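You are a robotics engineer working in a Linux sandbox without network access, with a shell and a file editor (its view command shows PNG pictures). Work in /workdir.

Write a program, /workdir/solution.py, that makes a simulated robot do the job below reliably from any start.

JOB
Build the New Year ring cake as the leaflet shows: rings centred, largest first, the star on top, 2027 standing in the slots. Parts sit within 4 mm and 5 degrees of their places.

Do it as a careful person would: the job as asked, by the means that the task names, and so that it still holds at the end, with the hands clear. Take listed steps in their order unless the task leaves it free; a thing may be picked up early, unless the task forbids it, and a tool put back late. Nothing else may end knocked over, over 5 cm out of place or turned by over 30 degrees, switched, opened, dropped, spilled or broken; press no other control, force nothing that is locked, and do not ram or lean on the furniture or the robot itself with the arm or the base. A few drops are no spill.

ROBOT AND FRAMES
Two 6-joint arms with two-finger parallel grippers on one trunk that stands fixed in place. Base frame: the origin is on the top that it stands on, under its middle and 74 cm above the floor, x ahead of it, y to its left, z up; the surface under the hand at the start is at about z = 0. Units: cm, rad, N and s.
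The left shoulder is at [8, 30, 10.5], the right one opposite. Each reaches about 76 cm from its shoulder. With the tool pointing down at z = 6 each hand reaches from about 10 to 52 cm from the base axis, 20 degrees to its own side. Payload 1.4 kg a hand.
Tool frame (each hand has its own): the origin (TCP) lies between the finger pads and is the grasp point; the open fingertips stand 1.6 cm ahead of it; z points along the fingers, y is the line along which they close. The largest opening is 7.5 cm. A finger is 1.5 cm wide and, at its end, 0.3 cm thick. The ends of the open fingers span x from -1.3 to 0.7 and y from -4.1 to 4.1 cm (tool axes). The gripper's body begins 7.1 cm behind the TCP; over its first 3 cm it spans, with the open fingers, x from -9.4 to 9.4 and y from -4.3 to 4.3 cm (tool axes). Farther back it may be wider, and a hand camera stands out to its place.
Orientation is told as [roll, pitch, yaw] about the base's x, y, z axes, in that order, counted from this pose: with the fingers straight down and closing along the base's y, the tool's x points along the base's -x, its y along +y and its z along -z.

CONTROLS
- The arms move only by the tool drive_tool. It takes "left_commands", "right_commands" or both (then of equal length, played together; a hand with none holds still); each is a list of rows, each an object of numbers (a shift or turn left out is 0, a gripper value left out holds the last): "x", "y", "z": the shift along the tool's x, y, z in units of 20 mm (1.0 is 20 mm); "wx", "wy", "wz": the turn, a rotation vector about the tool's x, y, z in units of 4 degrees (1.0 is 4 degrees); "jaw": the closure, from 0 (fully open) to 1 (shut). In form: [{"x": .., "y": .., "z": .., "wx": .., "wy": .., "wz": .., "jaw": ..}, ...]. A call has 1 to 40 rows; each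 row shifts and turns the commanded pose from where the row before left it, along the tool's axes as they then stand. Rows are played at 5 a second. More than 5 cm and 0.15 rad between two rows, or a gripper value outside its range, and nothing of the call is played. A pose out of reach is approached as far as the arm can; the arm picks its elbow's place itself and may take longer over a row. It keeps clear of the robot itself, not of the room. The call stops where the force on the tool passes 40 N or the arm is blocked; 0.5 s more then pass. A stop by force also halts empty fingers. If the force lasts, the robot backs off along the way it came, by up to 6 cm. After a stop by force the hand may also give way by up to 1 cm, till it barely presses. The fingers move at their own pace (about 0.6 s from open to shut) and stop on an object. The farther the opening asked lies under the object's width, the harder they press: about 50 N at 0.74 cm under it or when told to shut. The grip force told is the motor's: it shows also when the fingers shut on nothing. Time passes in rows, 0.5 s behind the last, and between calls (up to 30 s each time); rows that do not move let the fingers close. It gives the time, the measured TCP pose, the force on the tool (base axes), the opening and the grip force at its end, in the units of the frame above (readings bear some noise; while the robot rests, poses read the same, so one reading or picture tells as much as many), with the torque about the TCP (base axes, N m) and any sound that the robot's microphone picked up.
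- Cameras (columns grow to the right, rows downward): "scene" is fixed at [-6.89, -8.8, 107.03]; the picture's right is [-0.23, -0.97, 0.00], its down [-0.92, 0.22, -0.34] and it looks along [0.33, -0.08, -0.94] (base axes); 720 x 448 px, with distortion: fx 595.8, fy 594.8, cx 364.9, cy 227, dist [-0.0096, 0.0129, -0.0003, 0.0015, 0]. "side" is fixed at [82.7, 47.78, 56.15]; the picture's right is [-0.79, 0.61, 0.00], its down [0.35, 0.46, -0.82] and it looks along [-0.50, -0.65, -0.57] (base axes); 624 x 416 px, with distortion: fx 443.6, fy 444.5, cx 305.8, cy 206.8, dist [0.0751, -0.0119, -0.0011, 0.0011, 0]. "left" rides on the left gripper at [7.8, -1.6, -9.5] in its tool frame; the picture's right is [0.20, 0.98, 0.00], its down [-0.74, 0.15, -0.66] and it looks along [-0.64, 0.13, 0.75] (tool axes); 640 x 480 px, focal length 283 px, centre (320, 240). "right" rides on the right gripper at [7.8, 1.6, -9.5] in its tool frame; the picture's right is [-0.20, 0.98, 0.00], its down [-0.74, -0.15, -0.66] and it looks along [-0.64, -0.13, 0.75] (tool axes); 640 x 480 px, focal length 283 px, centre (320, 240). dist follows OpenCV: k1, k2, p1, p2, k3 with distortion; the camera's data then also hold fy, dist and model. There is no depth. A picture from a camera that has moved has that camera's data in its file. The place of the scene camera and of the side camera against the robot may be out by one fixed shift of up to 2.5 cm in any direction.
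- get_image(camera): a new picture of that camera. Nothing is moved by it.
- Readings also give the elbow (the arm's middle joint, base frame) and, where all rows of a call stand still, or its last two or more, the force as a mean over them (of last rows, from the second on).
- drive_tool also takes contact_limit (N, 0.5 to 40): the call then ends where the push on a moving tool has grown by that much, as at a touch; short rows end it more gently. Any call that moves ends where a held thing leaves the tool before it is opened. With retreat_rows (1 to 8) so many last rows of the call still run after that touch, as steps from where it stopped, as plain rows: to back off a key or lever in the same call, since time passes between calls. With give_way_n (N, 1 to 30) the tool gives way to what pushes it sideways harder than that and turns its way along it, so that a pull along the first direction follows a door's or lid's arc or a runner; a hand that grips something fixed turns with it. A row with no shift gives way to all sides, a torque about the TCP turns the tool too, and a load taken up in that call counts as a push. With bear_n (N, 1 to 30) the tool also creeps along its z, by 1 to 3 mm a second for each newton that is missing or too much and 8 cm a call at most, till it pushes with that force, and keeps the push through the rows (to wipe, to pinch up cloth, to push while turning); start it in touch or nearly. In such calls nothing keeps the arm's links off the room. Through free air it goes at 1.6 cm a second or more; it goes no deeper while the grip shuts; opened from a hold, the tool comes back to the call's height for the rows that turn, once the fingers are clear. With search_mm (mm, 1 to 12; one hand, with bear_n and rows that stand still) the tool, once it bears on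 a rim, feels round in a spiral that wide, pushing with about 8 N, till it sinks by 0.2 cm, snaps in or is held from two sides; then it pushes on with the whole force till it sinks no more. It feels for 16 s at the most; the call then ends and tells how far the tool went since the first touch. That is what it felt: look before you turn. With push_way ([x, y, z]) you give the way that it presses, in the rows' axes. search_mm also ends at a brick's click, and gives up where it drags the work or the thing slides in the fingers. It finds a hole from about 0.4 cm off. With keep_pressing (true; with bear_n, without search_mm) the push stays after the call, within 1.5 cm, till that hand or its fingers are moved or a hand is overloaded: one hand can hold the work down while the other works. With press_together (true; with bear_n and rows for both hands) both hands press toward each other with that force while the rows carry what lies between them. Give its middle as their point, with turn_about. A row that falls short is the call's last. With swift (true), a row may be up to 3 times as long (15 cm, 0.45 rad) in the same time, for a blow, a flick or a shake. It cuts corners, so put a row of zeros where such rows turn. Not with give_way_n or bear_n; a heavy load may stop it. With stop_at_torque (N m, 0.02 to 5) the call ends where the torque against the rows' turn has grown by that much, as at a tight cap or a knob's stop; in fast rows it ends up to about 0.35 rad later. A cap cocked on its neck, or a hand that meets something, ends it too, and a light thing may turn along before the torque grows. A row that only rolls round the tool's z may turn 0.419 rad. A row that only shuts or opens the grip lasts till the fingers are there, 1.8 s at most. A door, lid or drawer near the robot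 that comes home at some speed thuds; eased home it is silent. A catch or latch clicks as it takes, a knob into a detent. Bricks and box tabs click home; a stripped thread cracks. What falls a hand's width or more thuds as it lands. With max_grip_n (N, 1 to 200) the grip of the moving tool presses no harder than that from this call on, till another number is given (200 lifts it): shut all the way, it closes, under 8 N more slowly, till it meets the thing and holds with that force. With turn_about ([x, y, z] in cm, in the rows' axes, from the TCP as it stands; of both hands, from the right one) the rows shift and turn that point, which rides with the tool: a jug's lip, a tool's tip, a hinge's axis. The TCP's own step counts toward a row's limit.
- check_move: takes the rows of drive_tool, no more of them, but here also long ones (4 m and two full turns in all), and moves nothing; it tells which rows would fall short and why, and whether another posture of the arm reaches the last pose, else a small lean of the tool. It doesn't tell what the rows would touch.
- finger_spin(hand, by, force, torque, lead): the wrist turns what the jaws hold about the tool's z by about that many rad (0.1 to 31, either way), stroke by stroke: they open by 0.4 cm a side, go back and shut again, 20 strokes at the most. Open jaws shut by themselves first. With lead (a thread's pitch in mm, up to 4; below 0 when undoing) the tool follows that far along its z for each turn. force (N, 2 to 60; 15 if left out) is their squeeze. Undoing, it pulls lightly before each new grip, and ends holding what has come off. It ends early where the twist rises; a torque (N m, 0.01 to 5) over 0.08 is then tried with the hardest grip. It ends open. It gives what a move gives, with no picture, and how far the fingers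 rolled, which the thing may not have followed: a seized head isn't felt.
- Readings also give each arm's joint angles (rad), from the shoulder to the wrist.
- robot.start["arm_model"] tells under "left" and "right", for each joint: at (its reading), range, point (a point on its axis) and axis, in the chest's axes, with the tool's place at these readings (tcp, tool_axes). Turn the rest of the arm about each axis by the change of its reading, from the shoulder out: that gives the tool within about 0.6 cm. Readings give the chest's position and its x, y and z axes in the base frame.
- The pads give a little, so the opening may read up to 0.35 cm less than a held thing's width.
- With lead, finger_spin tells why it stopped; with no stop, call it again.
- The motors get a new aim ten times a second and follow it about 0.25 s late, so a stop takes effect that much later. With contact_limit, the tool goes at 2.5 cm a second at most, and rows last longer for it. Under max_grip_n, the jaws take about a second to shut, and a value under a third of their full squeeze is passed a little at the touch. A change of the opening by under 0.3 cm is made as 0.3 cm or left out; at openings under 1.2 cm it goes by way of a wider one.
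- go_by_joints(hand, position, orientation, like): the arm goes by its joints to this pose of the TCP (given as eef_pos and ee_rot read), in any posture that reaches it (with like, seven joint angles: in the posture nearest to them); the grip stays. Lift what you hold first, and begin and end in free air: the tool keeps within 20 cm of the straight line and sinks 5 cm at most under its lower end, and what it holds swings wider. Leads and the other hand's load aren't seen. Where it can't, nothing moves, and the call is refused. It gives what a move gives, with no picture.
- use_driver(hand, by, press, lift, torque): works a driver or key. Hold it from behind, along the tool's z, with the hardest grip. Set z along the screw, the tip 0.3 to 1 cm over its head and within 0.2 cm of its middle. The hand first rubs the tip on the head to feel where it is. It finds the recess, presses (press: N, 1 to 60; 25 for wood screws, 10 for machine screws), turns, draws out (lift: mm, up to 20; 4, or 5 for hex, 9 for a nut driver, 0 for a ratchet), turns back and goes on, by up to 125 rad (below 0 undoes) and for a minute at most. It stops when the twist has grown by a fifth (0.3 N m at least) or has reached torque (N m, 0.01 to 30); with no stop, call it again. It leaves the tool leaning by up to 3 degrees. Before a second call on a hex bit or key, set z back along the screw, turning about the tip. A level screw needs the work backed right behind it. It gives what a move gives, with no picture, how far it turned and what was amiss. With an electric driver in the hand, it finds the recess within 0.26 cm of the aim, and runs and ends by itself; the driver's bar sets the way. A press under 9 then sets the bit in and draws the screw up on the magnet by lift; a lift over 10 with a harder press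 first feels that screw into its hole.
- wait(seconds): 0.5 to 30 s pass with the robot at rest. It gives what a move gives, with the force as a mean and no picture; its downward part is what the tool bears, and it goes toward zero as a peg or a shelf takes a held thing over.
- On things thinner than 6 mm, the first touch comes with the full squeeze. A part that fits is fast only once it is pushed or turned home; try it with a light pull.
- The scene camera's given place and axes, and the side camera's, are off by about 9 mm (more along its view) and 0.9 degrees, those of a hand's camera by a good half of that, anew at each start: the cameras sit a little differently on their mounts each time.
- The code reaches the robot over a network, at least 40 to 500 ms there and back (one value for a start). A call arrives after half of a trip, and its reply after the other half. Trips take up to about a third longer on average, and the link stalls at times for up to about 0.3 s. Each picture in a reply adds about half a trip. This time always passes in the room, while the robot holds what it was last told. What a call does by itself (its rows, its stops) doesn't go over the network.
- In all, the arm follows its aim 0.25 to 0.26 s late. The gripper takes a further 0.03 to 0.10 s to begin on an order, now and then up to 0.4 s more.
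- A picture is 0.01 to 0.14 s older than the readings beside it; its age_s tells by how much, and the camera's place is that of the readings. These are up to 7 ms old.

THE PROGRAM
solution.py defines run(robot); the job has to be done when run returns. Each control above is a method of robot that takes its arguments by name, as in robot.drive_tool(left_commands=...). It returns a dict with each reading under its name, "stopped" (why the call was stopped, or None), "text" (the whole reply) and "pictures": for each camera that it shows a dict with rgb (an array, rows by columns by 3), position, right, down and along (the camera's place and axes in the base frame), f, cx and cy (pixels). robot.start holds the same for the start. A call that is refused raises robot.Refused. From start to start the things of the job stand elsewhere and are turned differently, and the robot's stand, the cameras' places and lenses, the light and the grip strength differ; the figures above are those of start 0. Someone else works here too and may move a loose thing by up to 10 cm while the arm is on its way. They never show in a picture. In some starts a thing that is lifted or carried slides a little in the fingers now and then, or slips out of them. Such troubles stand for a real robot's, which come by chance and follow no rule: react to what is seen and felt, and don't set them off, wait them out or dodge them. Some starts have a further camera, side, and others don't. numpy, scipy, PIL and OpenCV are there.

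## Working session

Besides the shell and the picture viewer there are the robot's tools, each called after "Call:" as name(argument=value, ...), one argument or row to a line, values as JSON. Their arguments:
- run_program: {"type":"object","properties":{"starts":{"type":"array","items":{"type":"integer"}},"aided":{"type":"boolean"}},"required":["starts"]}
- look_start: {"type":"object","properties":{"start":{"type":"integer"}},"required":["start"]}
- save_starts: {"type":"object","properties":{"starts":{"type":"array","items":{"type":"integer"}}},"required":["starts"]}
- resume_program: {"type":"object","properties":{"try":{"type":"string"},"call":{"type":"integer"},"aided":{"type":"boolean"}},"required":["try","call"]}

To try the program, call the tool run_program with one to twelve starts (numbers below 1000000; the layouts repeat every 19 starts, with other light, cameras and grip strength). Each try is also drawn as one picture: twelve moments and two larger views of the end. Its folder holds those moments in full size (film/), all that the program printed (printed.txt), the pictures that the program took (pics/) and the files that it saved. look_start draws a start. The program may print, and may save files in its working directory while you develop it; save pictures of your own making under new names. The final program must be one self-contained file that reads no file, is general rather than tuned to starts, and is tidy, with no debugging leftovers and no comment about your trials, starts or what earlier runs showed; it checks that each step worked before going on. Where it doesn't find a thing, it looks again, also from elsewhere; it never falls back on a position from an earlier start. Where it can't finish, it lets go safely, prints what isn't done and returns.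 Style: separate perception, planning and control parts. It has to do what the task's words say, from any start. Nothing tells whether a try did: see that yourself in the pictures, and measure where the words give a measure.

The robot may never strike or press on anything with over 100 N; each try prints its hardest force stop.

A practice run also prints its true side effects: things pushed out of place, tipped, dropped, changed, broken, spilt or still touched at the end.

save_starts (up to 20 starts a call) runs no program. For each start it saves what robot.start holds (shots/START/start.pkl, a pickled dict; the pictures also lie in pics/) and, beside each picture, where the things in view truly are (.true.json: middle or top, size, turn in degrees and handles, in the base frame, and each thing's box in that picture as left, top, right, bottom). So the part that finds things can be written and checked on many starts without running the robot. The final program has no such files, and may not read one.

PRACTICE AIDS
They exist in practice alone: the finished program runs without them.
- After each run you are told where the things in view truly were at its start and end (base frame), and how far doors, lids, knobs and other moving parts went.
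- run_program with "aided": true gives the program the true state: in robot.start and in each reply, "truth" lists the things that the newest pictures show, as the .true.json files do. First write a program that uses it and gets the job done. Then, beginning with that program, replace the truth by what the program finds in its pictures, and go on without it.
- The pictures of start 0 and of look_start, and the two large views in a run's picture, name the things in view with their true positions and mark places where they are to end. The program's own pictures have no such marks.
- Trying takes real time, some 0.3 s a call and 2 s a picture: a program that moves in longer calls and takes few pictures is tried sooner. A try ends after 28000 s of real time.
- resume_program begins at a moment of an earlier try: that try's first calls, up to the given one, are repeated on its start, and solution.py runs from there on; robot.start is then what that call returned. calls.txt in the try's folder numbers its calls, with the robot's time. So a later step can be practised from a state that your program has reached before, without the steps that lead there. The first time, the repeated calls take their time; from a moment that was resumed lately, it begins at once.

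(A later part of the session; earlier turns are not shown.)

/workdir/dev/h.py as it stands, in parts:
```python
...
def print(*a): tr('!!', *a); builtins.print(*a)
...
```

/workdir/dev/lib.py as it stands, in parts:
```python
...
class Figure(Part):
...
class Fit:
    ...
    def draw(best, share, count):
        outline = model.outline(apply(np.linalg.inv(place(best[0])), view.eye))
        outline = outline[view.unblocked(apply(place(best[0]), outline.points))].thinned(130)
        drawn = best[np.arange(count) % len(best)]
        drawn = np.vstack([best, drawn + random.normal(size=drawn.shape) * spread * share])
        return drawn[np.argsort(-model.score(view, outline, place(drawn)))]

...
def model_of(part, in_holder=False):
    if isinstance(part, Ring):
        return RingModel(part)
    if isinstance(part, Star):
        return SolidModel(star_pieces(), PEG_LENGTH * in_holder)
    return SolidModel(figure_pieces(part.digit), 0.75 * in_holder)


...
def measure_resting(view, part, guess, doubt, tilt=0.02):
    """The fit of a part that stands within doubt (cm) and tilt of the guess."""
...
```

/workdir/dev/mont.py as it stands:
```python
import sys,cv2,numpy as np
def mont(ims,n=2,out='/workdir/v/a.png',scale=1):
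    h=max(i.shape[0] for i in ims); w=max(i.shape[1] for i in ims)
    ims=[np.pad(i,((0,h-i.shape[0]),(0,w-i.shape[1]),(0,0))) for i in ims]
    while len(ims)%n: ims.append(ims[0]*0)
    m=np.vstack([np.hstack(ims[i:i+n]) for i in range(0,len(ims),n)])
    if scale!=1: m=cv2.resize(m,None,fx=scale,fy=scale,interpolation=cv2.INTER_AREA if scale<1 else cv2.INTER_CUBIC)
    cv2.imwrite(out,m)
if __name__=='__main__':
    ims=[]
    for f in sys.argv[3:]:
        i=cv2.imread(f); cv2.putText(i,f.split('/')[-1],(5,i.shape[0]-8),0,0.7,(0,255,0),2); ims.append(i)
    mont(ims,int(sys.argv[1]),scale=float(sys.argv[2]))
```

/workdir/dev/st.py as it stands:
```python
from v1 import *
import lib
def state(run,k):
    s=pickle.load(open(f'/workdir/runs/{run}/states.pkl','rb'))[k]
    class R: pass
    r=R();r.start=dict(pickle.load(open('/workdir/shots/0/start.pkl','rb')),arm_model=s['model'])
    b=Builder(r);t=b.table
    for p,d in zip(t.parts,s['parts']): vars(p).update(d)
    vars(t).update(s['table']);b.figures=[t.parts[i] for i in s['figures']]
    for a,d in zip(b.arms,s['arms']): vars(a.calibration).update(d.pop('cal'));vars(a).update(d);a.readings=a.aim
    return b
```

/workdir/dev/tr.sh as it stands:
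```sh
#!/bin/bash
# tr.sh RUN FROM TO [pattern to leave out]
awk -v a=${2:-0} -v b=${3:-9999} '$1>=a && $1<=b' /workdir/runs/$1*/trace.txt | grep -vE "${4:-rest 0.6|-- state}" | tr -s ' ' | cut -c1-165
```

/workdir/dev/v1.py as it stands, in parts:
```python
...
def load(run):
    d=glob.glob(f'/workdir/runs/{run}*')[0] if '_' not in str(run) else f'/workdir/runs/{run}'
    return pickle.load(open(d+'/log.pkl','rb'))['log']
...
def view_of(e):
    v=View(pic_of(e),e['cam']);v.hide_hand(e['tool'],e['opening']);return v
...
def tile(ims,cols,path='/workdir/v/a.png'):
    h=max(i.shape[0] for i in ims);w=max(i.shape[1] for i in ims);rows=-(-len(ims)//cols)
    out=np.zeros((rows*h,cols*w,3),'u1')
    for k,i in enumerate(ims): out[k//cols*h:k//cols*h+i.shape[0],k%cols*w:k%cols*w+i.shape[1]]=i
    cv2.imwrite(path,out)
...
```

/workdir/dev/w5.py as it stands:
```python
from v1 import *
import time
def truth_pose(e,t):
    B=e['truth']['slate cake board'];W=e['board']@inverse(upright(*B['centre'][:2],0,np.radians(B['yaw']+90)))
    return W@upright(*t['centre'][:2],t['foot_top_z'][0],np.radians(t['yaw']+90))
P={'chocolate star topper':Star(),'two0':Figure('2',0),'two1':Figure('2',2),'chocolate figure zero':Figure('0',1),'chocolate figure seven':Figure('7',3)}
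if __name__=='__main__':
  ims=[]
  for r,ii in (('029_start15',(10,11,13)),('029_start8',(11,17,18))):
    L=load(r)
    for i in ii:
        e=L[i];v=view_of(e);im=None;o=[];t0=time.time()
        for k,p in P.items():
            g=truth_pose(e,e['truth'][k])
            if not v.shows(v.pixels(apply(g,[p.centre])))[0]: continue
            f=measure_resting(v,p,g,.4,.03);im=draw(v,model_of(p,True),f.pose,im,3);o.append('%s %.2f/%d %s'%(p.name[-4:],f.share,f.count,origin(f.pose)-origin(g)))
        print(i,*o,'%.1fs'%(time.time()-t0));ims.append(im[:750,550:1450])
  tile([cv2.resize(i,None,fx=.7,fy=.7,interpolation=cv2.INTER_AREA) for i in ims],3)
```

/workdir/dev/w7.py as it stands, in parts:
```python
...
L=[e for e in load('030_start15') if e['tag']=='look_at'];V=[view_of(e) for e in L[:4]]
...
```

View /workdir/runs/044_start110/film.png

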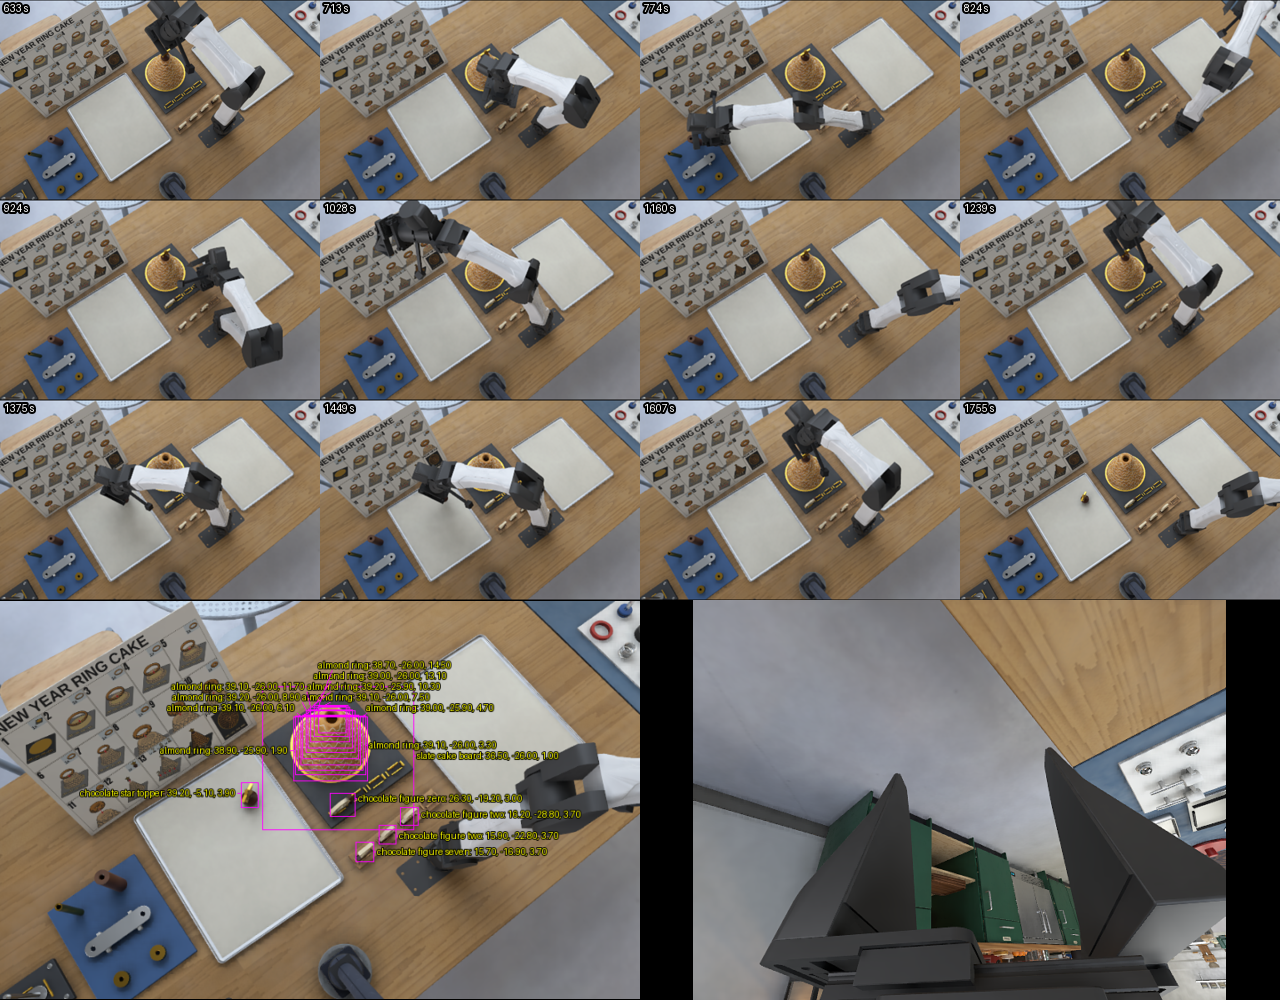

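```bash
cd /workdir; dev/tr.sh 044 1000 1800 "rest 0.6|-- state|look_at" | head -170
```

```text
1036 #41 recognise 0:-217 0:-217 0:-295 0:-297
1047 #42 recognise
1065 #44 recognise 0:-73 0:-159 0:-72 0:-159 0:-156 0:-143 0:-40 0:-176 0:-130 0:-114
1081 #45 recognise 0:-196 0:-183 0:-40 0:-220 0:-166 0:-158 0:-242 0:-242 0:-319 0:-315
1098 #47 recognise 0:-437 0:-437 0:-368 0:-393
1114 #48 recognise 0:-497 0:-497 0:-433 0:-444 0:-249 0:-174 0:-251 0:-180
1114 !! Trouble: a figure 0 is nowhere to be seen
1133 #50 recognise 0:-493 0:-503 0:-505 0:-504
1146 #51 recognise 0:-548 0:-558 0:-560 0:-559
1176 #54 recognise 0:111 0:42 0:71 0:44 0:-646 0:-579
1176 found a figure 0 [ 40.32 -23.94 13.92] Y78 err [14.36 -5.12 13.82] T0/103
1218 inspected #58 16.0:0.20 14.8:0.06 13.6:0.09 12.4:0.04 11.2:0.11 10.0:0.13 8.8:0.13 7.6:0.05 6.4:0.18 5.2:0.09 star:0.27 0:14.48
1218 the star right cost 11.9 width 4.3 pitch -0.4 [ 38.86 -25.7 13.97] -> [39.09 -4.62 0.4 ]
1240 #59 rest 1.5 0.87/159 step [ 0.03 -0.13 0.01] err [ 0.1 -0.09 -0.18] T0/0 
1246 #60 rest 0.4 0.90/153 step [-0.02 0.04 0.04] err [ 0.07 -0.05 -0.13] T0/0 
1249 lowered to -0.01 [5.7 0.1 3.1]
1251 #61 held 0.85 4.26/10 [-0.09 0.02 0.05 0.01 0.01 0. 1. ] err [ 0.06 -0.1 -0.16] T0/0 
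1254 #62 held 0.83 4.26/10 [-0.08 0.02 0.05 0.01 0.01 0. 1. ] err [ 0.05 -0.11 -0.12] T0/0 
1259 #63 held 0.80 4.26/10 [-0.08 0.01 0.04 0.01 0. 0. 1. ] err [ 0.17 -0.03 0.11] T0/1 OFF [ 0.1 21. ] z-10.9 T1 Y30
1264 #64 held 0.78 4.26/10 [-0.08 0.01 0.03 0.01 0. 0. 1. ] err [0.17 0.1 0.15] T0/1 OFF [ 0.2 20.9] z-12.6 T1 Y30
1268 #65 held 0.77 4.26/9 [-0.07 0.01 0.02 0.01 0. 0. 1. ] err [0.12 0.04 0.09] T0/1 OFF [ 0.3 21.1] z-12.6 T1 Y30
1272 #66 held 0.77 4.26/9 [-0.07 0.01 0.02 0.01 0.01 0. 1. ] err [0.18 0.12 0.2 ] T0/1 OFF [ 0. 20.8] z-12.7 T1 Y31
1277 lowered to 0.87 [-1.3 -0.7 4.7]
1281 #67 rest 0.5 0.83/151 step [-0.06 0.1 0.09] err [0.11 0.24 0.04] T0/0 OFF [ 0.1 20.8] z-13.8 T0 Y31
1281 judged [ 0.4 21.08 -13.71] board 1.00/45
1281 the star right cost 1.8 width 4.3 pitch -0.4 [38.99 -4.57 0.49] -> [ 38.59 -25.65 14.2 ]
1283 #68 rest 1.5 0.80/146 step [-0.09 0.05 0.01] err [0.01 0.27 0.04] T0/0 
1286 #69 rest 0.4 0.79/145 step [ 0.11 -0.22 0.05] err [0.11 0.05 0.09] T0/0 
1291 lowered to -0.13 [4.2 0.9 1.9]
1293 #70 held 0.77 4.26/10 [-0.02 -0.02 0.11 -0.01 -0. 0. 1. ] err [0.14 0.17 0.07] T0/0 
1295 #71 held 0.81 4.26/10 [-0.03 -0.02 0.11 -0. -0. 0.01 1. ] err [0.05 0.14 0.14] T0/1 
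1300 #72 held 0.83 4.26/10 [-0.04 -0.02 0.11 -0. -0.01 0.01 1. ] err [ 0.19 -0.23 -0.13] T1/1 OFF [-0.3 -0.1] z2.7 T1 Y-1
1300 #72 rest 0.2 0.72/95 step [-0.01 -0.06 -0.13] err [ 0.11 -0.2 -0.14] T0/0 
1300 seat [ 0.11 -0.3 -0.14] board 1.00/49
1306 #73 held 0.86 4.26/10 [-0.04 -0.03 0.11 -0. -0.01 0. 1. ] err [ 0.09 -0.14 -0.11] T0/1 OFF [ 0. -0.2] z1.1 T1 Y0
1306 #73 rest 0.2 0.65/87 step [-0.02 -0.03 -0.16] err [ 0.09 -0.15 -0.17] T0/0 
1306 seat [ 0.09 -0.25 -0.17] board 1.00/46
1309 #74 held 0.80 4.26/10 [-0.04 -0.02 0.11 -0. -0.02 0. 1. ] err [ 0.18 -0.02 -0.16] T0/1 OFF [-0.1 -0.2] z1.5 T1 Y0
1309 #74 rest 0.2 0.62/83 step [ 0.01 -0.02 -0.16] err [ 0.11 -0.06 -0.17] T0/0 
1309 seat [ 0.11 -0.16 -0.17] board 1.00/43
1315 lowered to 0.05 [3.8 0.3 3.1]
1315 #75 held 0.79 4.26/10 [-0.04 -0.03 0.11 -0. -0.03 0. 1. ] err [ 0.07 -0.12 -0.11] T0/0 OFF [ 0.1 -0.1] z-0.2 T0 Y0
1320 #76 rest 0.5 0.80/146 step [ 0.01 0.13 -0.06] err [ 0.05 -0.01 -0.17] T0/0 OFF [ 0.1 -0.1] z-0.1 T0 Y0
1320 judged [ 0.11 -0.1 -0.22] board 1.00/48
1320 the star right cost 11.8 width 4.3 pitch -0.4 [ 38.7 -25.75 13.98] -> [39.09 -4.62 0.4 ]
1325 #77 rest 1.5 0.85/157 step [ 0.08 -0.03 -0.01] err [ 0.1 -0.05 -0.18] T0/0 
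1329 #78 rest 0.4 0.83/147 step [-0.02 -0.12 0.06] err [ 0.06 -0.17 -0.11] T0/0 
1334 lowered to 0.01 [4. 1. 3.3]
1336 #79 held 0.75 4.26/11 [-0.11 0.04 -0.03 0. -0.01 -0.01 1. ] err [ 0.04 -0.07 -0.15] T0/0 
1339 #80 held 0.81 4.26/11 [-0.1 0.03 -0.03 0. -0. -0.01 1. ] err [ 0.08 -0.1 -0.08] T0/0 
1345 #81 held 0.80 4.26/10 [-0.1 0.03 -0.03 0. -0.01 -0.01 1. ] err [-0.03 0.2 0.16] T0/1 OFF [ 0.2 20.8] z-11.5 T1 Y31
1350 #82 held 0.75 4.26/10 [-0.1 0.02 -0.04 0. -0.01 -0.01 1. ] err [0.1 0.15 0.12] T0/1 OFF [ 0.1 20.8] z-12.7 T1 Y30
1351 #83 held 0.80 4.26/10 [-0.09 0.02 -0.04 0. -0. -0.01 1. ] err [0.12 0.1 0.12] T0/1 OFF [ 0.2 20.9] z-12.6 T1 Y31
1357 lowered to 0.92 [-2.2 -2.5 2.4]
1361 #84 rest 0.5 0.83/151 step [0.02 0.06 0.1 ] err [0.12 0.22 0.05] T0/0 OFF [ 0.2 20.8] z-13.8 T0 Y30
1361 judged [ 0.51 21.07 -13.7 ] board 1.00/45
1361 the star right cost 1.8 width 4.3 pitch -0.4 [39.11 -4.58 0.5 ] -> [ 38.59 -25.65 14.2 ]
1363 #85 rest 1.5 0.81/149 step [ 0.02 -0.01 0. ] err [0.13 0.21 0.05] T0/0 
1370 #86 rest 0.4 0.83/152 step [-0.05 -0.03 0.08] err [0.07 0.16 0.13] T1/0 
1372 lowered to -0.36 [4.1 3.1 2.3]
1375 #87 held 0.76 4.26/13 [ 0.1 -0. 0.41 0. -0.01 -0. 1. ] err [0.1 0.08 0.07] T0/1 
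1377 #88 held 0.78 4.26/12 [ 0.1 0. 0.4 -0. -0.01 0. 1. ] err [0.11 0.12 0.18] T0/1 
1383 #89 held 0.80 4.26/12 [ 0.11 0.03 0.4 -0.01 -0.01 -0. 1. ] err [ 0.08 -0.11 -0.13] T1/1 OFF [-0.2 -0.2] z2.7 T1 Y-1
1383 #89 rest 0.2 0.75/99 step [-0.1 -0.04 -0.17] err [ 0.09 -0.11 -0.18] T0/0 
1383 seat [-0.01 -0.21 -0.18] board 0.98/49
1388 #90 held 0.82 4.26/13 [ 0.11 0.03 0.41 -0.01 0. -0. 1. ] err [ 0.09 -0.1 -0.18] T0/0 OFF [-0.1 -0.1] z1.2 T0 Y0
1388 #90 rest 0.2 0.63/85 step [-0.09 -0.05 -0.17] err [ 0.1 -0.12 -0.19] T0/0 
1388 seat [ 0. -0.22 -0.19] board 1.00/49
1391 lowered to 0.91 [5.2 0.7 3. ]
1391 #91 held 0.78 4.26/13 [ 0.11 0.03 0.4 -0.01 0. -0. 1. ] err [ 0.16 -0.08 -0.19] T0/1 OFF [-0.3 -0.1] z0.6 T1 Y0
1396 #92 held 0.81 4.26/12 [ 0.12 0.03 0.41 -0.01 0. -0.01 1. ] err [ 0.14 -0.09 -0.11] T0/1 OFF [-0.3 -0.1] z1.3 T1 Y0
1396 #92 rest 0.2 0.59/79 step [-0.14 -0.03 -0.17] err [ 0.06 -0.09 -0.16] T0/0 
1396 seat [-0.04 -0.19 -0.16] board 1.00/49
1400 #93 held 0.79 4.26/12 [ 0.12 0.03 0.41 -0.01 0.01 -0.01 1. ] err [ 0.08 -0.12 -0.17] T0/1 OFF [-0.1 -0.1] z1.4 T1 Y0
1400 #93 rest 0.2 0.65/87 step [-0.11 -0.06 -0.19] err [ 0.08 -0.09 -0.18] T0/0 
1400 seat [-0.02 -0.19 -0.18] board 1.00/47
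1402 lowered to 1.59 [ 3.8 -0.7 3.4]
1402 #94 held 0.85 4.26/12 [ 0.12 0.02 0.4 -0.01 0.01 -0.01 1. ] err [ 0.1 -0.06 -0.08] T0/1 OFF [-0.1 -0.1] z1.2 T1 Y0
1406 #95 held 0.59 4.26/12 [ 0.76 -0.04 0.07 0.01 0.09 0.03 1. ] err [ 0.62 0.02 -0.45] T5/1 OFF [-0.5 -0.2] z1.7 T1 Y0
1406 #95 rest 0.2 0.64/86 step [-0.12 -0.05 -0.16] err [ 0.09 0.03 -0.16] T0/0 
1406 seat [-0.01 -0.07 -0.16] board 1.00/51
1410 #96 held 0.71 4.26/12 [ 0.67 -0.04 0.12 0.01 0.08 0.05 1. ] err [ 0.57 -0.11 -0.38] T0/6 OFF [-0.5 0.1] z1.4 T6 Y-2
1410 #96 rest 0.2 0.73/97 step [-0.11 -0.07 -0.19] err [ 0.08 -0.04 -0.2 ] T0/0 
1410 seat [-0.02 -0.13 -0.2 ] board 1.00/38
1414 #97 held 0.70 4.26/12 [ 0.66 -0.04 0.13 0.01 0.08 0.04 1. ] err [ 0.52 -0.23 -0.32] T0/5 OFF [-0.4 0.1] z1.2 T5 Y-3
1414 #97 rest 0.2 0.69/92 step [-0.13 -0.06 -0.17] err [ 0.08 -0.11 -0.18] T0/0 
1414 seat [-0.02 -0.21 -0.18] board 0.97/36
1420 lowered to 0.10 [-1.9 -0.2 -0.2]
1420 #98 held 0.68 4.26/12 [ 0.64 -0.04 0.14 0.01 0.09 0.04 1. ] err [ 0.52 -0.25 -0.38] T0/5 OFF [-0.4 0. ] z-0.1 T5 Y-2
1424 #99 rest 0.5 0.88/155 step [-0. 0.12 -0.05] err [ 0.17 -0.04 -0.19] T0/0 OFF [-0.1 -0.1] z-0.1 T0 Y-2
1424 judged [-0.03 -0.1 -0.24] board 1.00/43
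1424 the star right cost 11.8 width 4.3 pitch -0.4 [ 38.57 -25.74 13.96] -> [39.09 -4.62 0.4 ]
1430 #100 rest 1.5 0.85/155 step [ 0.06 -0.1 -0.01] err [ 0.15 -0.12 -0.21] T0/0 
1436 #101 rest 0.4 0.84/148 step [-0.04 0.01 0.06] err [ 0.1 -0.1 -0.15] T0/0 
1439 lowered to -0.03 [4.9 0.3 3.8]
1442 #102 held 0.80 4.26/12 [ 0.02 0.03 0.01 0. 0.01 -0.01 1. ] err [ 0.08 -0.08 -0.13] T0/0 
1444 #103 held 0.82 4.26/12 [ 0.03 0.03 0.01 0. 0.01 -0.01 1. ] err [ 0.13 -0.11 -0.15] T0/0 
1449 #104 held 0.81 4.26/12 [ 0.02 0.02 -0. 0. 0. -0.01 1. ] err [0.08 0.13 0.2 ] T0/1 OFF [ 0. 21.1] z-11.3 T1 Y31
1454 #105 held 0.77 4.26/12 [ 0.03 0.02 -0. 0. 0. -0.01 1. ] err [0.02 0.14 0.18] T0/1 OFF [ 0. 20.8] z-12.9 T1 Y31
1458 #106 held 0.81 4.26/12 [ 0.03 0.02 -0. 0. 0. -0.01 1. ] err [0.1 0.17 0.22] T0/1 OFF [ 0.2 20.9] z-12.6 T1 Y31
1459 lowered to 2.09 [1.1 0.8 2.2]
1464 #107 rest 0.5 0.81/148 step [0.04 0.11 0.08] err [0.1 0.24 0.03] T0/0 OFF [ 0.3 20.9] z-13.8 T0 Y31
1464 judged [ 0.59 21.18 -13.72] board 1.00/49
1464 the star right cost 1.8 width 4.3 pitch -0.4 [39.18 -4.47 0.48] -> [ 38.59 -25.65 14.2 ]
1466 #108 rest 1.5 0.82/150 step [-0.04 0.01 0.01] err [0.05 0.23 0.04] T1/0 
1469 #109 rest 0.4 0.80/148 step [ 0.08 -0.19 0.05] err [0.1 0.05 0.09] T0/0 
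1472 lowered to -0.43 [-3.2 -2.4 -0.4]
1474 #110 held 0.79 4.26/11 [ 0.17 0.01 0.4 0.02 -0.01 0. 1. ] err [0.05 0.17 0.06] T0/0 
1476 #111 held 0.84 4.26/11 [ 0.18 0.01 0.4 0.02 -0.01 -0. 1. ] err [0.08 0.11 0.13] T1/1 
1482 #112 held 0.79 4.26/12 [ 0.19 0.02 0.42 0.02 -0. -0. 1. ] err [ 0.09 -0.15 -0.12] T1/1 OFF [-0.1 0. ] z2.8 T1 Y0
1482 #112 rest 0.2 0.72/95 step [-0.25 -0.06 -0.2 ] err [ 0.03 -0.11 -0.22] T0/0 
1482 seat [-0.17 -0.21 -0.22] board 1.00/50
1487 #113 held 0.78 4.26/11 [ 0.19 0.02 0.41 0.02 0.01 -0.01 1. ] err [ 0.08 -0.09 -0.17] T0/1 OFF [-0.3 -0.1] z1.3 T1 Y0
1487 #113 rest 0.2 0.63/84 step [-0.24 -0.06 -0.21] err [ 0.02 -0.11 -0.23] T0/0 
1487 seat [-0.18 -0.2 -0.23] board 0.98/48
1493 lowered to 0.19 [-0.4 0.6 2.1]
1493 #114 held 0.77 4.26/12 [ 0.2 0.02 0.42 0.01 0.03 -0.01 1. ] err [ 0.18 -0.15 -0.13] T0/0 OFF [-0.3 -0.1] z-0.1 T0 Y1
1497 #115 rest 0.5 0.88/160 step [ 0.03 0.13 -0.02] err [ 0.18 -0.04 -0.2 ] T0/0 OFF [-0.3 -0.1] z-0.1 T0 Y1
1497 judged [-0.2 -0.11 -0.24] board 1.00/50
1497 the star right cost 11.6 width 4.3 pitch -0.4 [ 38.39 -25.76 13.96] -> [39.09 -4.62 0.4 ]
1502 #116 rest 1.5 0.88/164 step [ 0.07 -0.12 -0.02] err [ 0.16 -0.14 -0.21] T0/0 
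1507 #117 rest 0.4 0.83/141 step [-0.06 0.13 0.04] err [ 0.11 -0.02 -0.16] T0/0 
1510 lowered to -0.07 [5.1 0.2 4. ]
1513 #118 held 0.74 4.22/12 [ 0.02 0.04 -0.01 -0.01 -0. -0.01 1. ] err [ 0.1 -0. -0.15] T0/0 
1515 #119 held 0.79 4.22/12 [ 0.04 0.04 0.01 -0.01 0. -0.01 1. ] err [ 0.12 -0.04 -0.09] T0/1 
1521 #120 held 0.79 4.22/13 [ 0.03 0.02 -0.01 -0. -0. -0.01 1. ] err [0.04 0.17 0.12] T0/1 OFF [ 0.1 20.8] z-11.3 T1 Y32
1526 #121 held 0.77 4.22/12 [ 0.03 0.03 -0.01 -0.01 -0. -0.01 1. ] err [0.11 0.1 0.13] T0/1 OFF [ 0.1 20.8] z-12.8 T1 Y31
1528 #122 held 0.77 4.22/13 [ 0.03 0.02 -0.01 -0. -0. -0.01 1. ] err [0.09 0.18 0.1 ] T0/1 OFF [ 0.2 20.9] z-12.6 T1 Y31
1533 lowered to 0.91 [1.5 1.7 4.1]
1537 #123 rest 0.5 0.79/144 step [0.05 0.06 0.12] err [0.12 0.24 0.07] T0/0 OFF [ 0.2 20.8] z-13.8 T0 Y31
1537 judged [ 0.51 21.08 -13.68] board 1.00/48
1537 the star right cost 1.8 width 4.3 pitch -0.4 [39.11 -4.57 0.52] -> [ 38.59 -25.65 14.2 ]
1539 #124 rest 1.5 0.81/148 step [-0. -0.01 -0.01] err [0.11 0.23 0.06] T0/0 
1545 #125 rest 0.4 0.81/147 step [-0.03 -0.1 0.06] err [0.07 0.13 0.12] T0/0 
1550 lowered to 0.03 [-1. -0.7 0.4]
1552 #126 held 0.78 4.26/10 [-0.06 0.03 0.01 -0.02 -0.01 0. 1. ] err [0.18 0.11 0.12] T1/1 
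1554 #127 held 0.79 4.26/10 [-0.06 0.02 0.02 -0.01 -0.01 0.01 1. ] err [ 0.22 -0.01 0.18] T0/2 
1560 #128 held 0.77 4.26/11 [-0.06 0.02 0.01 -0.02 -0.01 0.01 1. ] err [ 0.19 -0.19 -0.1 ] T0/1 OFF [-0.2 0.1] z3.0 T1 Y-1
1560 #128 rest 0.2 0.66/87 step [-0.37 -0.07 -0.21] err [ 0.13 -0.13 -0.21] T0/0 
1560 seat [-0.27 -0.23 -0.21] board 0.98/46
1565 #129 held 0.83 4.26/10 [-0.05 0.02 0.01 -0.01 0. 0.02 1. ] err [ 0.12 -0.09 -0.1 ] T0/0 OFF [-0.3 -0.1] z1.3 T0 Y-1
1565 #129 rest 0.2 0.59/78 step [-0.38 -0.03 -0.24] err [ 0.12 -0.04 -0.23] T0/0 
1565 seat [-0.28 -0.14 -0.23] board 1.00/48
1569 #130 held 0.83 4.26/10 [-0.05 0.02 0.01 -0.01 0.01 0.01 1. ] err [ 0.14 0.02 -0.15] T0/1 OFF [-0.4 -0.2] z1.2 T1 Y-1
1569 #130 rest 0.2 0.60/80 step [-0.39 -0.02 -0.24] err [ 0.1 0.01 -0.25] T0/0 
1569 seat [-0.3 -0.09 -0.25] board 1.00/47
1573 #131 held 0.83 4.26/10 [-0.05 0.02 0.01 -0.01 0.01 0.01 1. ] err [ 0.1 -0. -0.1] T0/1 OFF [-0.4 0. ] z1.2 T1 Y-1
1573 #131 rest 0.2 0.58/78 step [-0.37 -0.04 -0.24] err [ 0.12 0.05 -0.26] T0/0 
1573 seat [-0.28 -0.05 -0.26] board 1.00/48
1577 lowered to 0.65 [4.4 1.3 1.6]
1577 #132 held 0.85 4.26/10 [-0.05 0.02 0.01 -0.01 0. 0.01 1. ] err [ 0.1 -0.14 -0.1 ] T0/1 OFF [-0.5 0. ] z0.2 T1 Y0
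1581 #133 held 0.82 4.26/10 [-0.05 0.02 0.02 -0.01 0.01 0.02 1. ] err [ 0.09 0. -0.09] T0/1 OFF [-0.5 -0.1] z1.1 T1 Y-1
1581 #133 rest 0.2 0.55/74 step [-0.43 -0.05 -0.24] err [ 0.06 -0.01 -0.23] T0/0 
1581 seat [-0.34 -0.11 -0.23] board 1.00/48
1587 lowered to 0.18 [4.6 1.5 4. ]
1587 #134 held 0.82 4.26/10 [-0.05 0.02 0.02 -0.01 0.02 0.01 1. ] err [ 0.09 -0.12 -0.13] T0/0 OFF [-0.3 0. ] z-0.1 T0 Y-1
1592 #135 rest 0.5 0.84/153 step [ 0.01 0.1 -0.01] err [ 0.07 -0.02 -0.18] T0/0 OFF [-0.3 0. ] z-0.1 T0 Y-1
1592 judged [-0.29 0. -0.22] board 1.00/48
1592 the star right cost 11.6 width 4.3 pitch -0.4 [ 38.3 -25.65 13.98] -> [39.09 -4.62 0.4 ]
1597 #136 rest 1.5 0.86/158 step [ 0.09 -0.06 -0.01] err [ 0.11 -0.07 -0.18] T0/0 
1604 #137 rest 0.4 0.87/153 step [-0.04 -0.06 0.05] err [ 0.04 -0.13 -0.13] T0/0 
1607 lowered to 0.23 [5.4 1.8 2.8]
1609 #138 held 0.82 4.26/11 [ 0.18 -0.04 -0.3 0. -0. -0.01 1. ] err [ 0.15 -0.15 -0.15] T0/0 
1611 lowered to -0.01 [4.9 1.3 2.5]
1614 #139 held 0.79 4.26/10 [ 0.17 -0.03 0.07 0. -0.01 -0.01 1. ] err [ 0.03 -0.11 -0.14] T0/0 
1616 #140 held 0.82 4.26/10 [ 0.16 -0.02 0.07 0. -0.01 -0.01 1. ] err [ 0.15 -0.16 -0.04] T0/0 
1622 #141 held 0.77 4.26/10 [ 0.15 -0.02 0.07 0. -0.01 -0.01 1. ] err [-0. 0.16 0.16] T0/1 OFF [ 0. 20.9] z-11.4 T1 Y32
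1627 #142 held 0.77 4.26/10 [ 0.15 -0.02 0.06 -0. -0.01 -0.01 1. ] err [0.16 0.02 0.16] T0/1 OFF [ 0.1 20.9] z-12.7 T1 Y31
1629 #143 held 0.80 4.26/10 [ 0.14 -0.02 0.06 -0. -0.01 -0.01 1. ] err [0.1 0.01 0.14] T0/1 OFF [ 0.2 21. ] z-12.6 T1 Y31
1636 lowered to 0.90 [0.7 1.4 5.7]
```

```bash
cd /workdir; for d in runs/031* runs/037* runs/039* runs/041* runs/043* runs/044*; do echo $d $(stat -c '%y' $d/trace.txt $d/film.png | cut -c12-19) $(tail -1 $d/trace.txt) $(wc -l < $d/calls.txt); done; nproc; cd dev; python3 v1.py 044_start110 6 7 8 54
```

```text
runs/031_start110 19:01:23 00:00:00 137 cpu 49 39
runs/031_start113 19:47:12 00:00:00 2675 #343 recognise 837
runs/031_start7 19:32:50 00:00:00 1440 cpu 148 759
runs/031_start9 19:23:56 00:00:00 1093 cpu 119 607
runs/037_start110 21:17:20 00:00:00 2192 cpu 362 797
runs/037_start113 21:06:18 00:00:00 1015 cpu 151 672
runs/037_start9 21:02:41 00:00:00 1185 cpu 135 443
runs/039_start3 23:07:31 00:00:00 1000 cpu 48 609
runs/039_start9 23:09:25 00:00:00 943 cpu 44 497
runs/041_start110 01:00:29 00:00:00 1042 cpu 165 653
runs/041_start9 00:56:52 00:00:00 1030 cpu 196 382
runs/043_start110 02:03:27 00:00:00 1153 cpu 164 499
runs/044_start110 02:40:39 00:00:00 1755 cpu 278 948
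2
```

View /workdir/v/a.png

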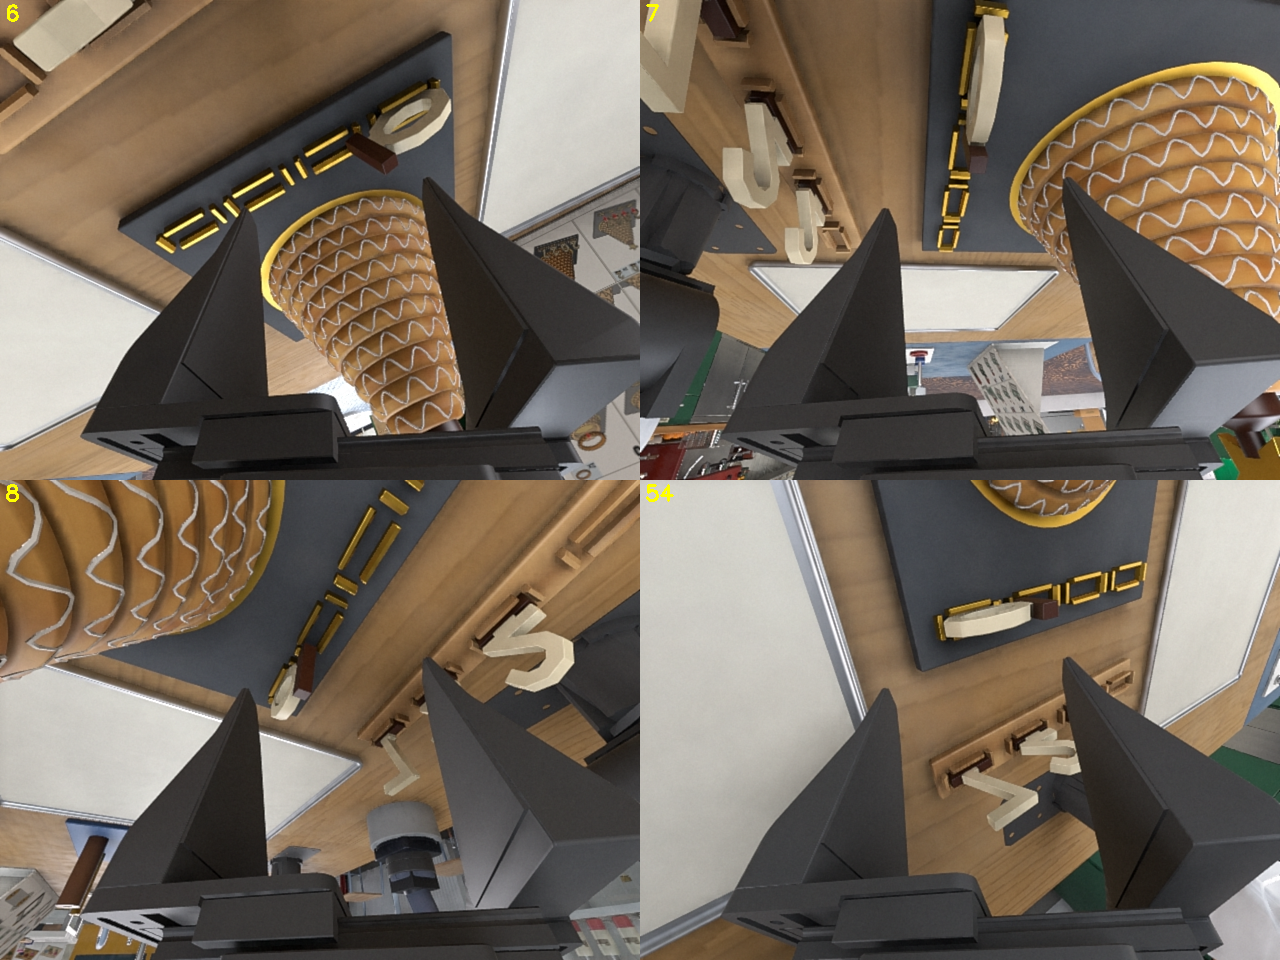

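```bash
cd /workdir/dev; cat w7.py | head -40; python3 - <<'E'
from v1 import *
import os,collections
for d in sorted(glob.glob('/workdir/runs/0[2-4]*')):
    if not os.path.exists(d+'/log.pkl'): continue
    try: L=pickle.load(open(d+'/log.pkl','rb'))['log']
    except Exception as x: print(d,'ERR');continue
    ii=[i for i,e in enumerate(L) if e.get('tag')=='look_at']
    if ii: print(d[14:],len(L),len(ii),'poses' in L[ii[0]], end=' | ')
E
grep -h recognise ../runs/041_start110/trace.txt ../runs/043*/trace.txt ../runs/041_start9/trace.txt | cut -c1-200 | head -30
```

```text
from w5 import *
import cProfile,pstats
L=[e for e in load('030_start15') if e['tag']=='look_at'];V=[view_of(e) for e in L[:4]]
def f():
    for p,pose in recognise(V,[P[k] for k in P if k!='two1'],spots_about(np.array([14,-24.4,.6]),11,.45),[]): print(p.name,origin(pose),np.degrees(yaw_of(pose)).round(),evidence(V,p,pose).round())
cProfile.run('f()','/tmp/p');pstats.Stats('/tmp/p').sort_stats('tottime').print_stats(9)
029_start11 13 3 True | 029_start15 14 4 True | 029_start8 19 9 True | 030_start12 17 7 True | 030_start15 19 9 True | 031_start110 17 7 True | 031_start7 213 13 True | 031_start9 176 11 True | 037_start110 244 90 True | 037_start113 196 12 True | 037_start9 135 36 True | 039_start3 26 6 True | 039_start9 23 4 True | 040_start9 22 6 True | 041_start110 189 13 True | 041_start9 135 57 True | 043_start110 48 36 True | 044_start110 170 50 True |  104     #20 recognise star:125 star:122 2:69 2:22 2:-3 2:64 2:64 2:0 2:-35 2:-3 2:-5 2:1 2:-3 0:-19 0:82 0:65 0:-25 0:-7 0:83 0:62 0:-26 7:9 7:14 7:-11 7:29 7:0 7:-7 7:26 7:23
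 131     #22 recognise 2:94 2:91 2:28 2:30 2:93 7:89 7:96 7:-94
 153     #24 recognise 2:116 2:122
 166     #25 recognise 0:-70 0:-70 0:115 0:117 0:-12 0:119 0:117 0:119
 731     #9 recognise star:78 star:66 star:77 star:78 star:66 star:77 star:118 star:125 star:101 star:119 star:129 ring:-65 ring:-115 ring:-67 ring:-88 ring:-89 ring:-101 0:303 0:308 0:-40 0:16 0:318 
 751     #10 recognise ring:-140 ring:-70 ring:-61 ring:-99 ring:-129 ring:-105
 774     #13 recognise ring:-190 ring:-221 ring:-158 ring:-161
 784     #14 recognise ring:-216 ring:-172 ring:-190 ring:-239 ring:-245 ring:-187 ring:-182 ring:-152 ring:-174
 812     #17 recognise
 821     #18 recognise
 850     #21 recognise ring:-262 ring:-217 ring:-205 ring:-202 ring:-197
 865     #22 recognise ring:-253
 910     #25 recognise ring:-72 ring:-41 ring:-70
 924     #26 recognise ring:-101 ring:-66 ring:-90
 956     #30 recognise star:48 star:48 0:94 0:79 0:91 0:19 ring:-342 ring:-295 ring:-249
 966     #31 recognise ring:-383 ring:-322 ring:-284
 993     #34 recognise ring:-349 ring:-294 ring:-223 ring:-248
1006     #35 recognise ring:-373 ring:-252 ring:-280 ring:-553 ring:-335 ring:-388
1033     #38 recognise ring:-322 ring:-753
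1048     #39 recognise ring:-779 ring:-818
1070     #42 recognise ring:-322 ring:-296
1080     #43 recognise ring:-646 ring:-457
1122     #46 recognise ring:-98 ring:-100 ring:-91 ring:-59 ring:-19 ring:-115 ring:-145
1135     #47 recognise
 116     #20 recognise star:114 star:-14 star:119 2:59 2:-7 2:-12 2:-14 2:33 2:35 2:56 2:57 0:69 0:-10 0:66 0:-18 0:75 0:57 0:62 0:-6 0:-20 0:-20 0:-7 7:9 7:6 7:11 7:34 7:1 7:-21 7:-21
 143     #22 recognise 2:113 2:-16 2:91 2:-10 2:-24 2:117 2:-5 2:91 2:105 2:101 2:3 0:1 0:3 0:-6 0:-1 0:16 0:-12 0:52 0:1 0:-20 0:21
 167     #24 recognise 0:120 0:87 0:89 0:107 0:186 0:187 0:-41 0:-41 0:181 0:181 0:-36 0:-36 7:-103 7:-100 7:-110 7:-88 7:-71 7:-130 7:-71 7:-86
 188     #26 recognise 7:173 7:116 7:-112
 333     #46 recognise ring:-180 ring:265 ring:-127 ring:267 ring:-50 ring:-60
 612     #90 recognise ring:0 ring:-108
```

```bash
cd /workdir/dev; cat > n1.py <<'E'
from st import *
L=load('044_start110');Z=Figure('0',1)
k=[i for i,p in enumerate(L[56]['poses']) if p is not None and i==12][0];pose=L[56]['poses'][12];print(pose)
ims=[]
for i in (52,53,55,56):
    v=view_of(L[i]);f=measure_resting(v,Z,pose,.2);print(i,f.share,f.count)
    im=draw(v,model_of(Z,True),f.pose,None,1);ims.append(im)
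tile(ims,2)
E
python3 n1.py; grep -n "look_at\|recognise" ../runs/044*/trace.txt | sed -n '72,84p'
```

```text
[[  0.2   -0.98   0.    40.32]
 [  0.98   0.2    0.   -23.94]
 [  0.     0.     1.    13.92]
 [  0.     0.     0.     1.  ]]
86:1146     #51 recognise 0:-548 0:-558 0:-560 0:-559
87:1162 look_at [ 26.  -18.4   0.4] 0
88:1169 look_at [ 26.  -18.4   0.4] 1
89:1176     #54 recognise 0:111 0:42 0:71 0:44 0:-646 0:-579
92:1176 look_at [ 27.84 -25.54   5.  ] 0
93:1188 look_at [ 38.59 -25.65  12.4 ] 1
94:1193 look_at [ 27.84 -25.54   5.  ] 2
95:1205 look_at [ 38.59 -25.65  12.4 ] 3Traceback (most recent call last):
  File "/workdir/dev/n1.py", line 6, in <module>
    v=view_of(L[i]);f=measure_resting(v,Z,pose,.2);print(i,f.share,f.count)
  File "/workdir/dev/v1.py", line 12, in view_of
    v=View(pic_of(e),e['cam']);v.hide_hand(e['tool'],e['opening']);return v
                                           ~^^^^^^^^
KeyError: 'tool'
```

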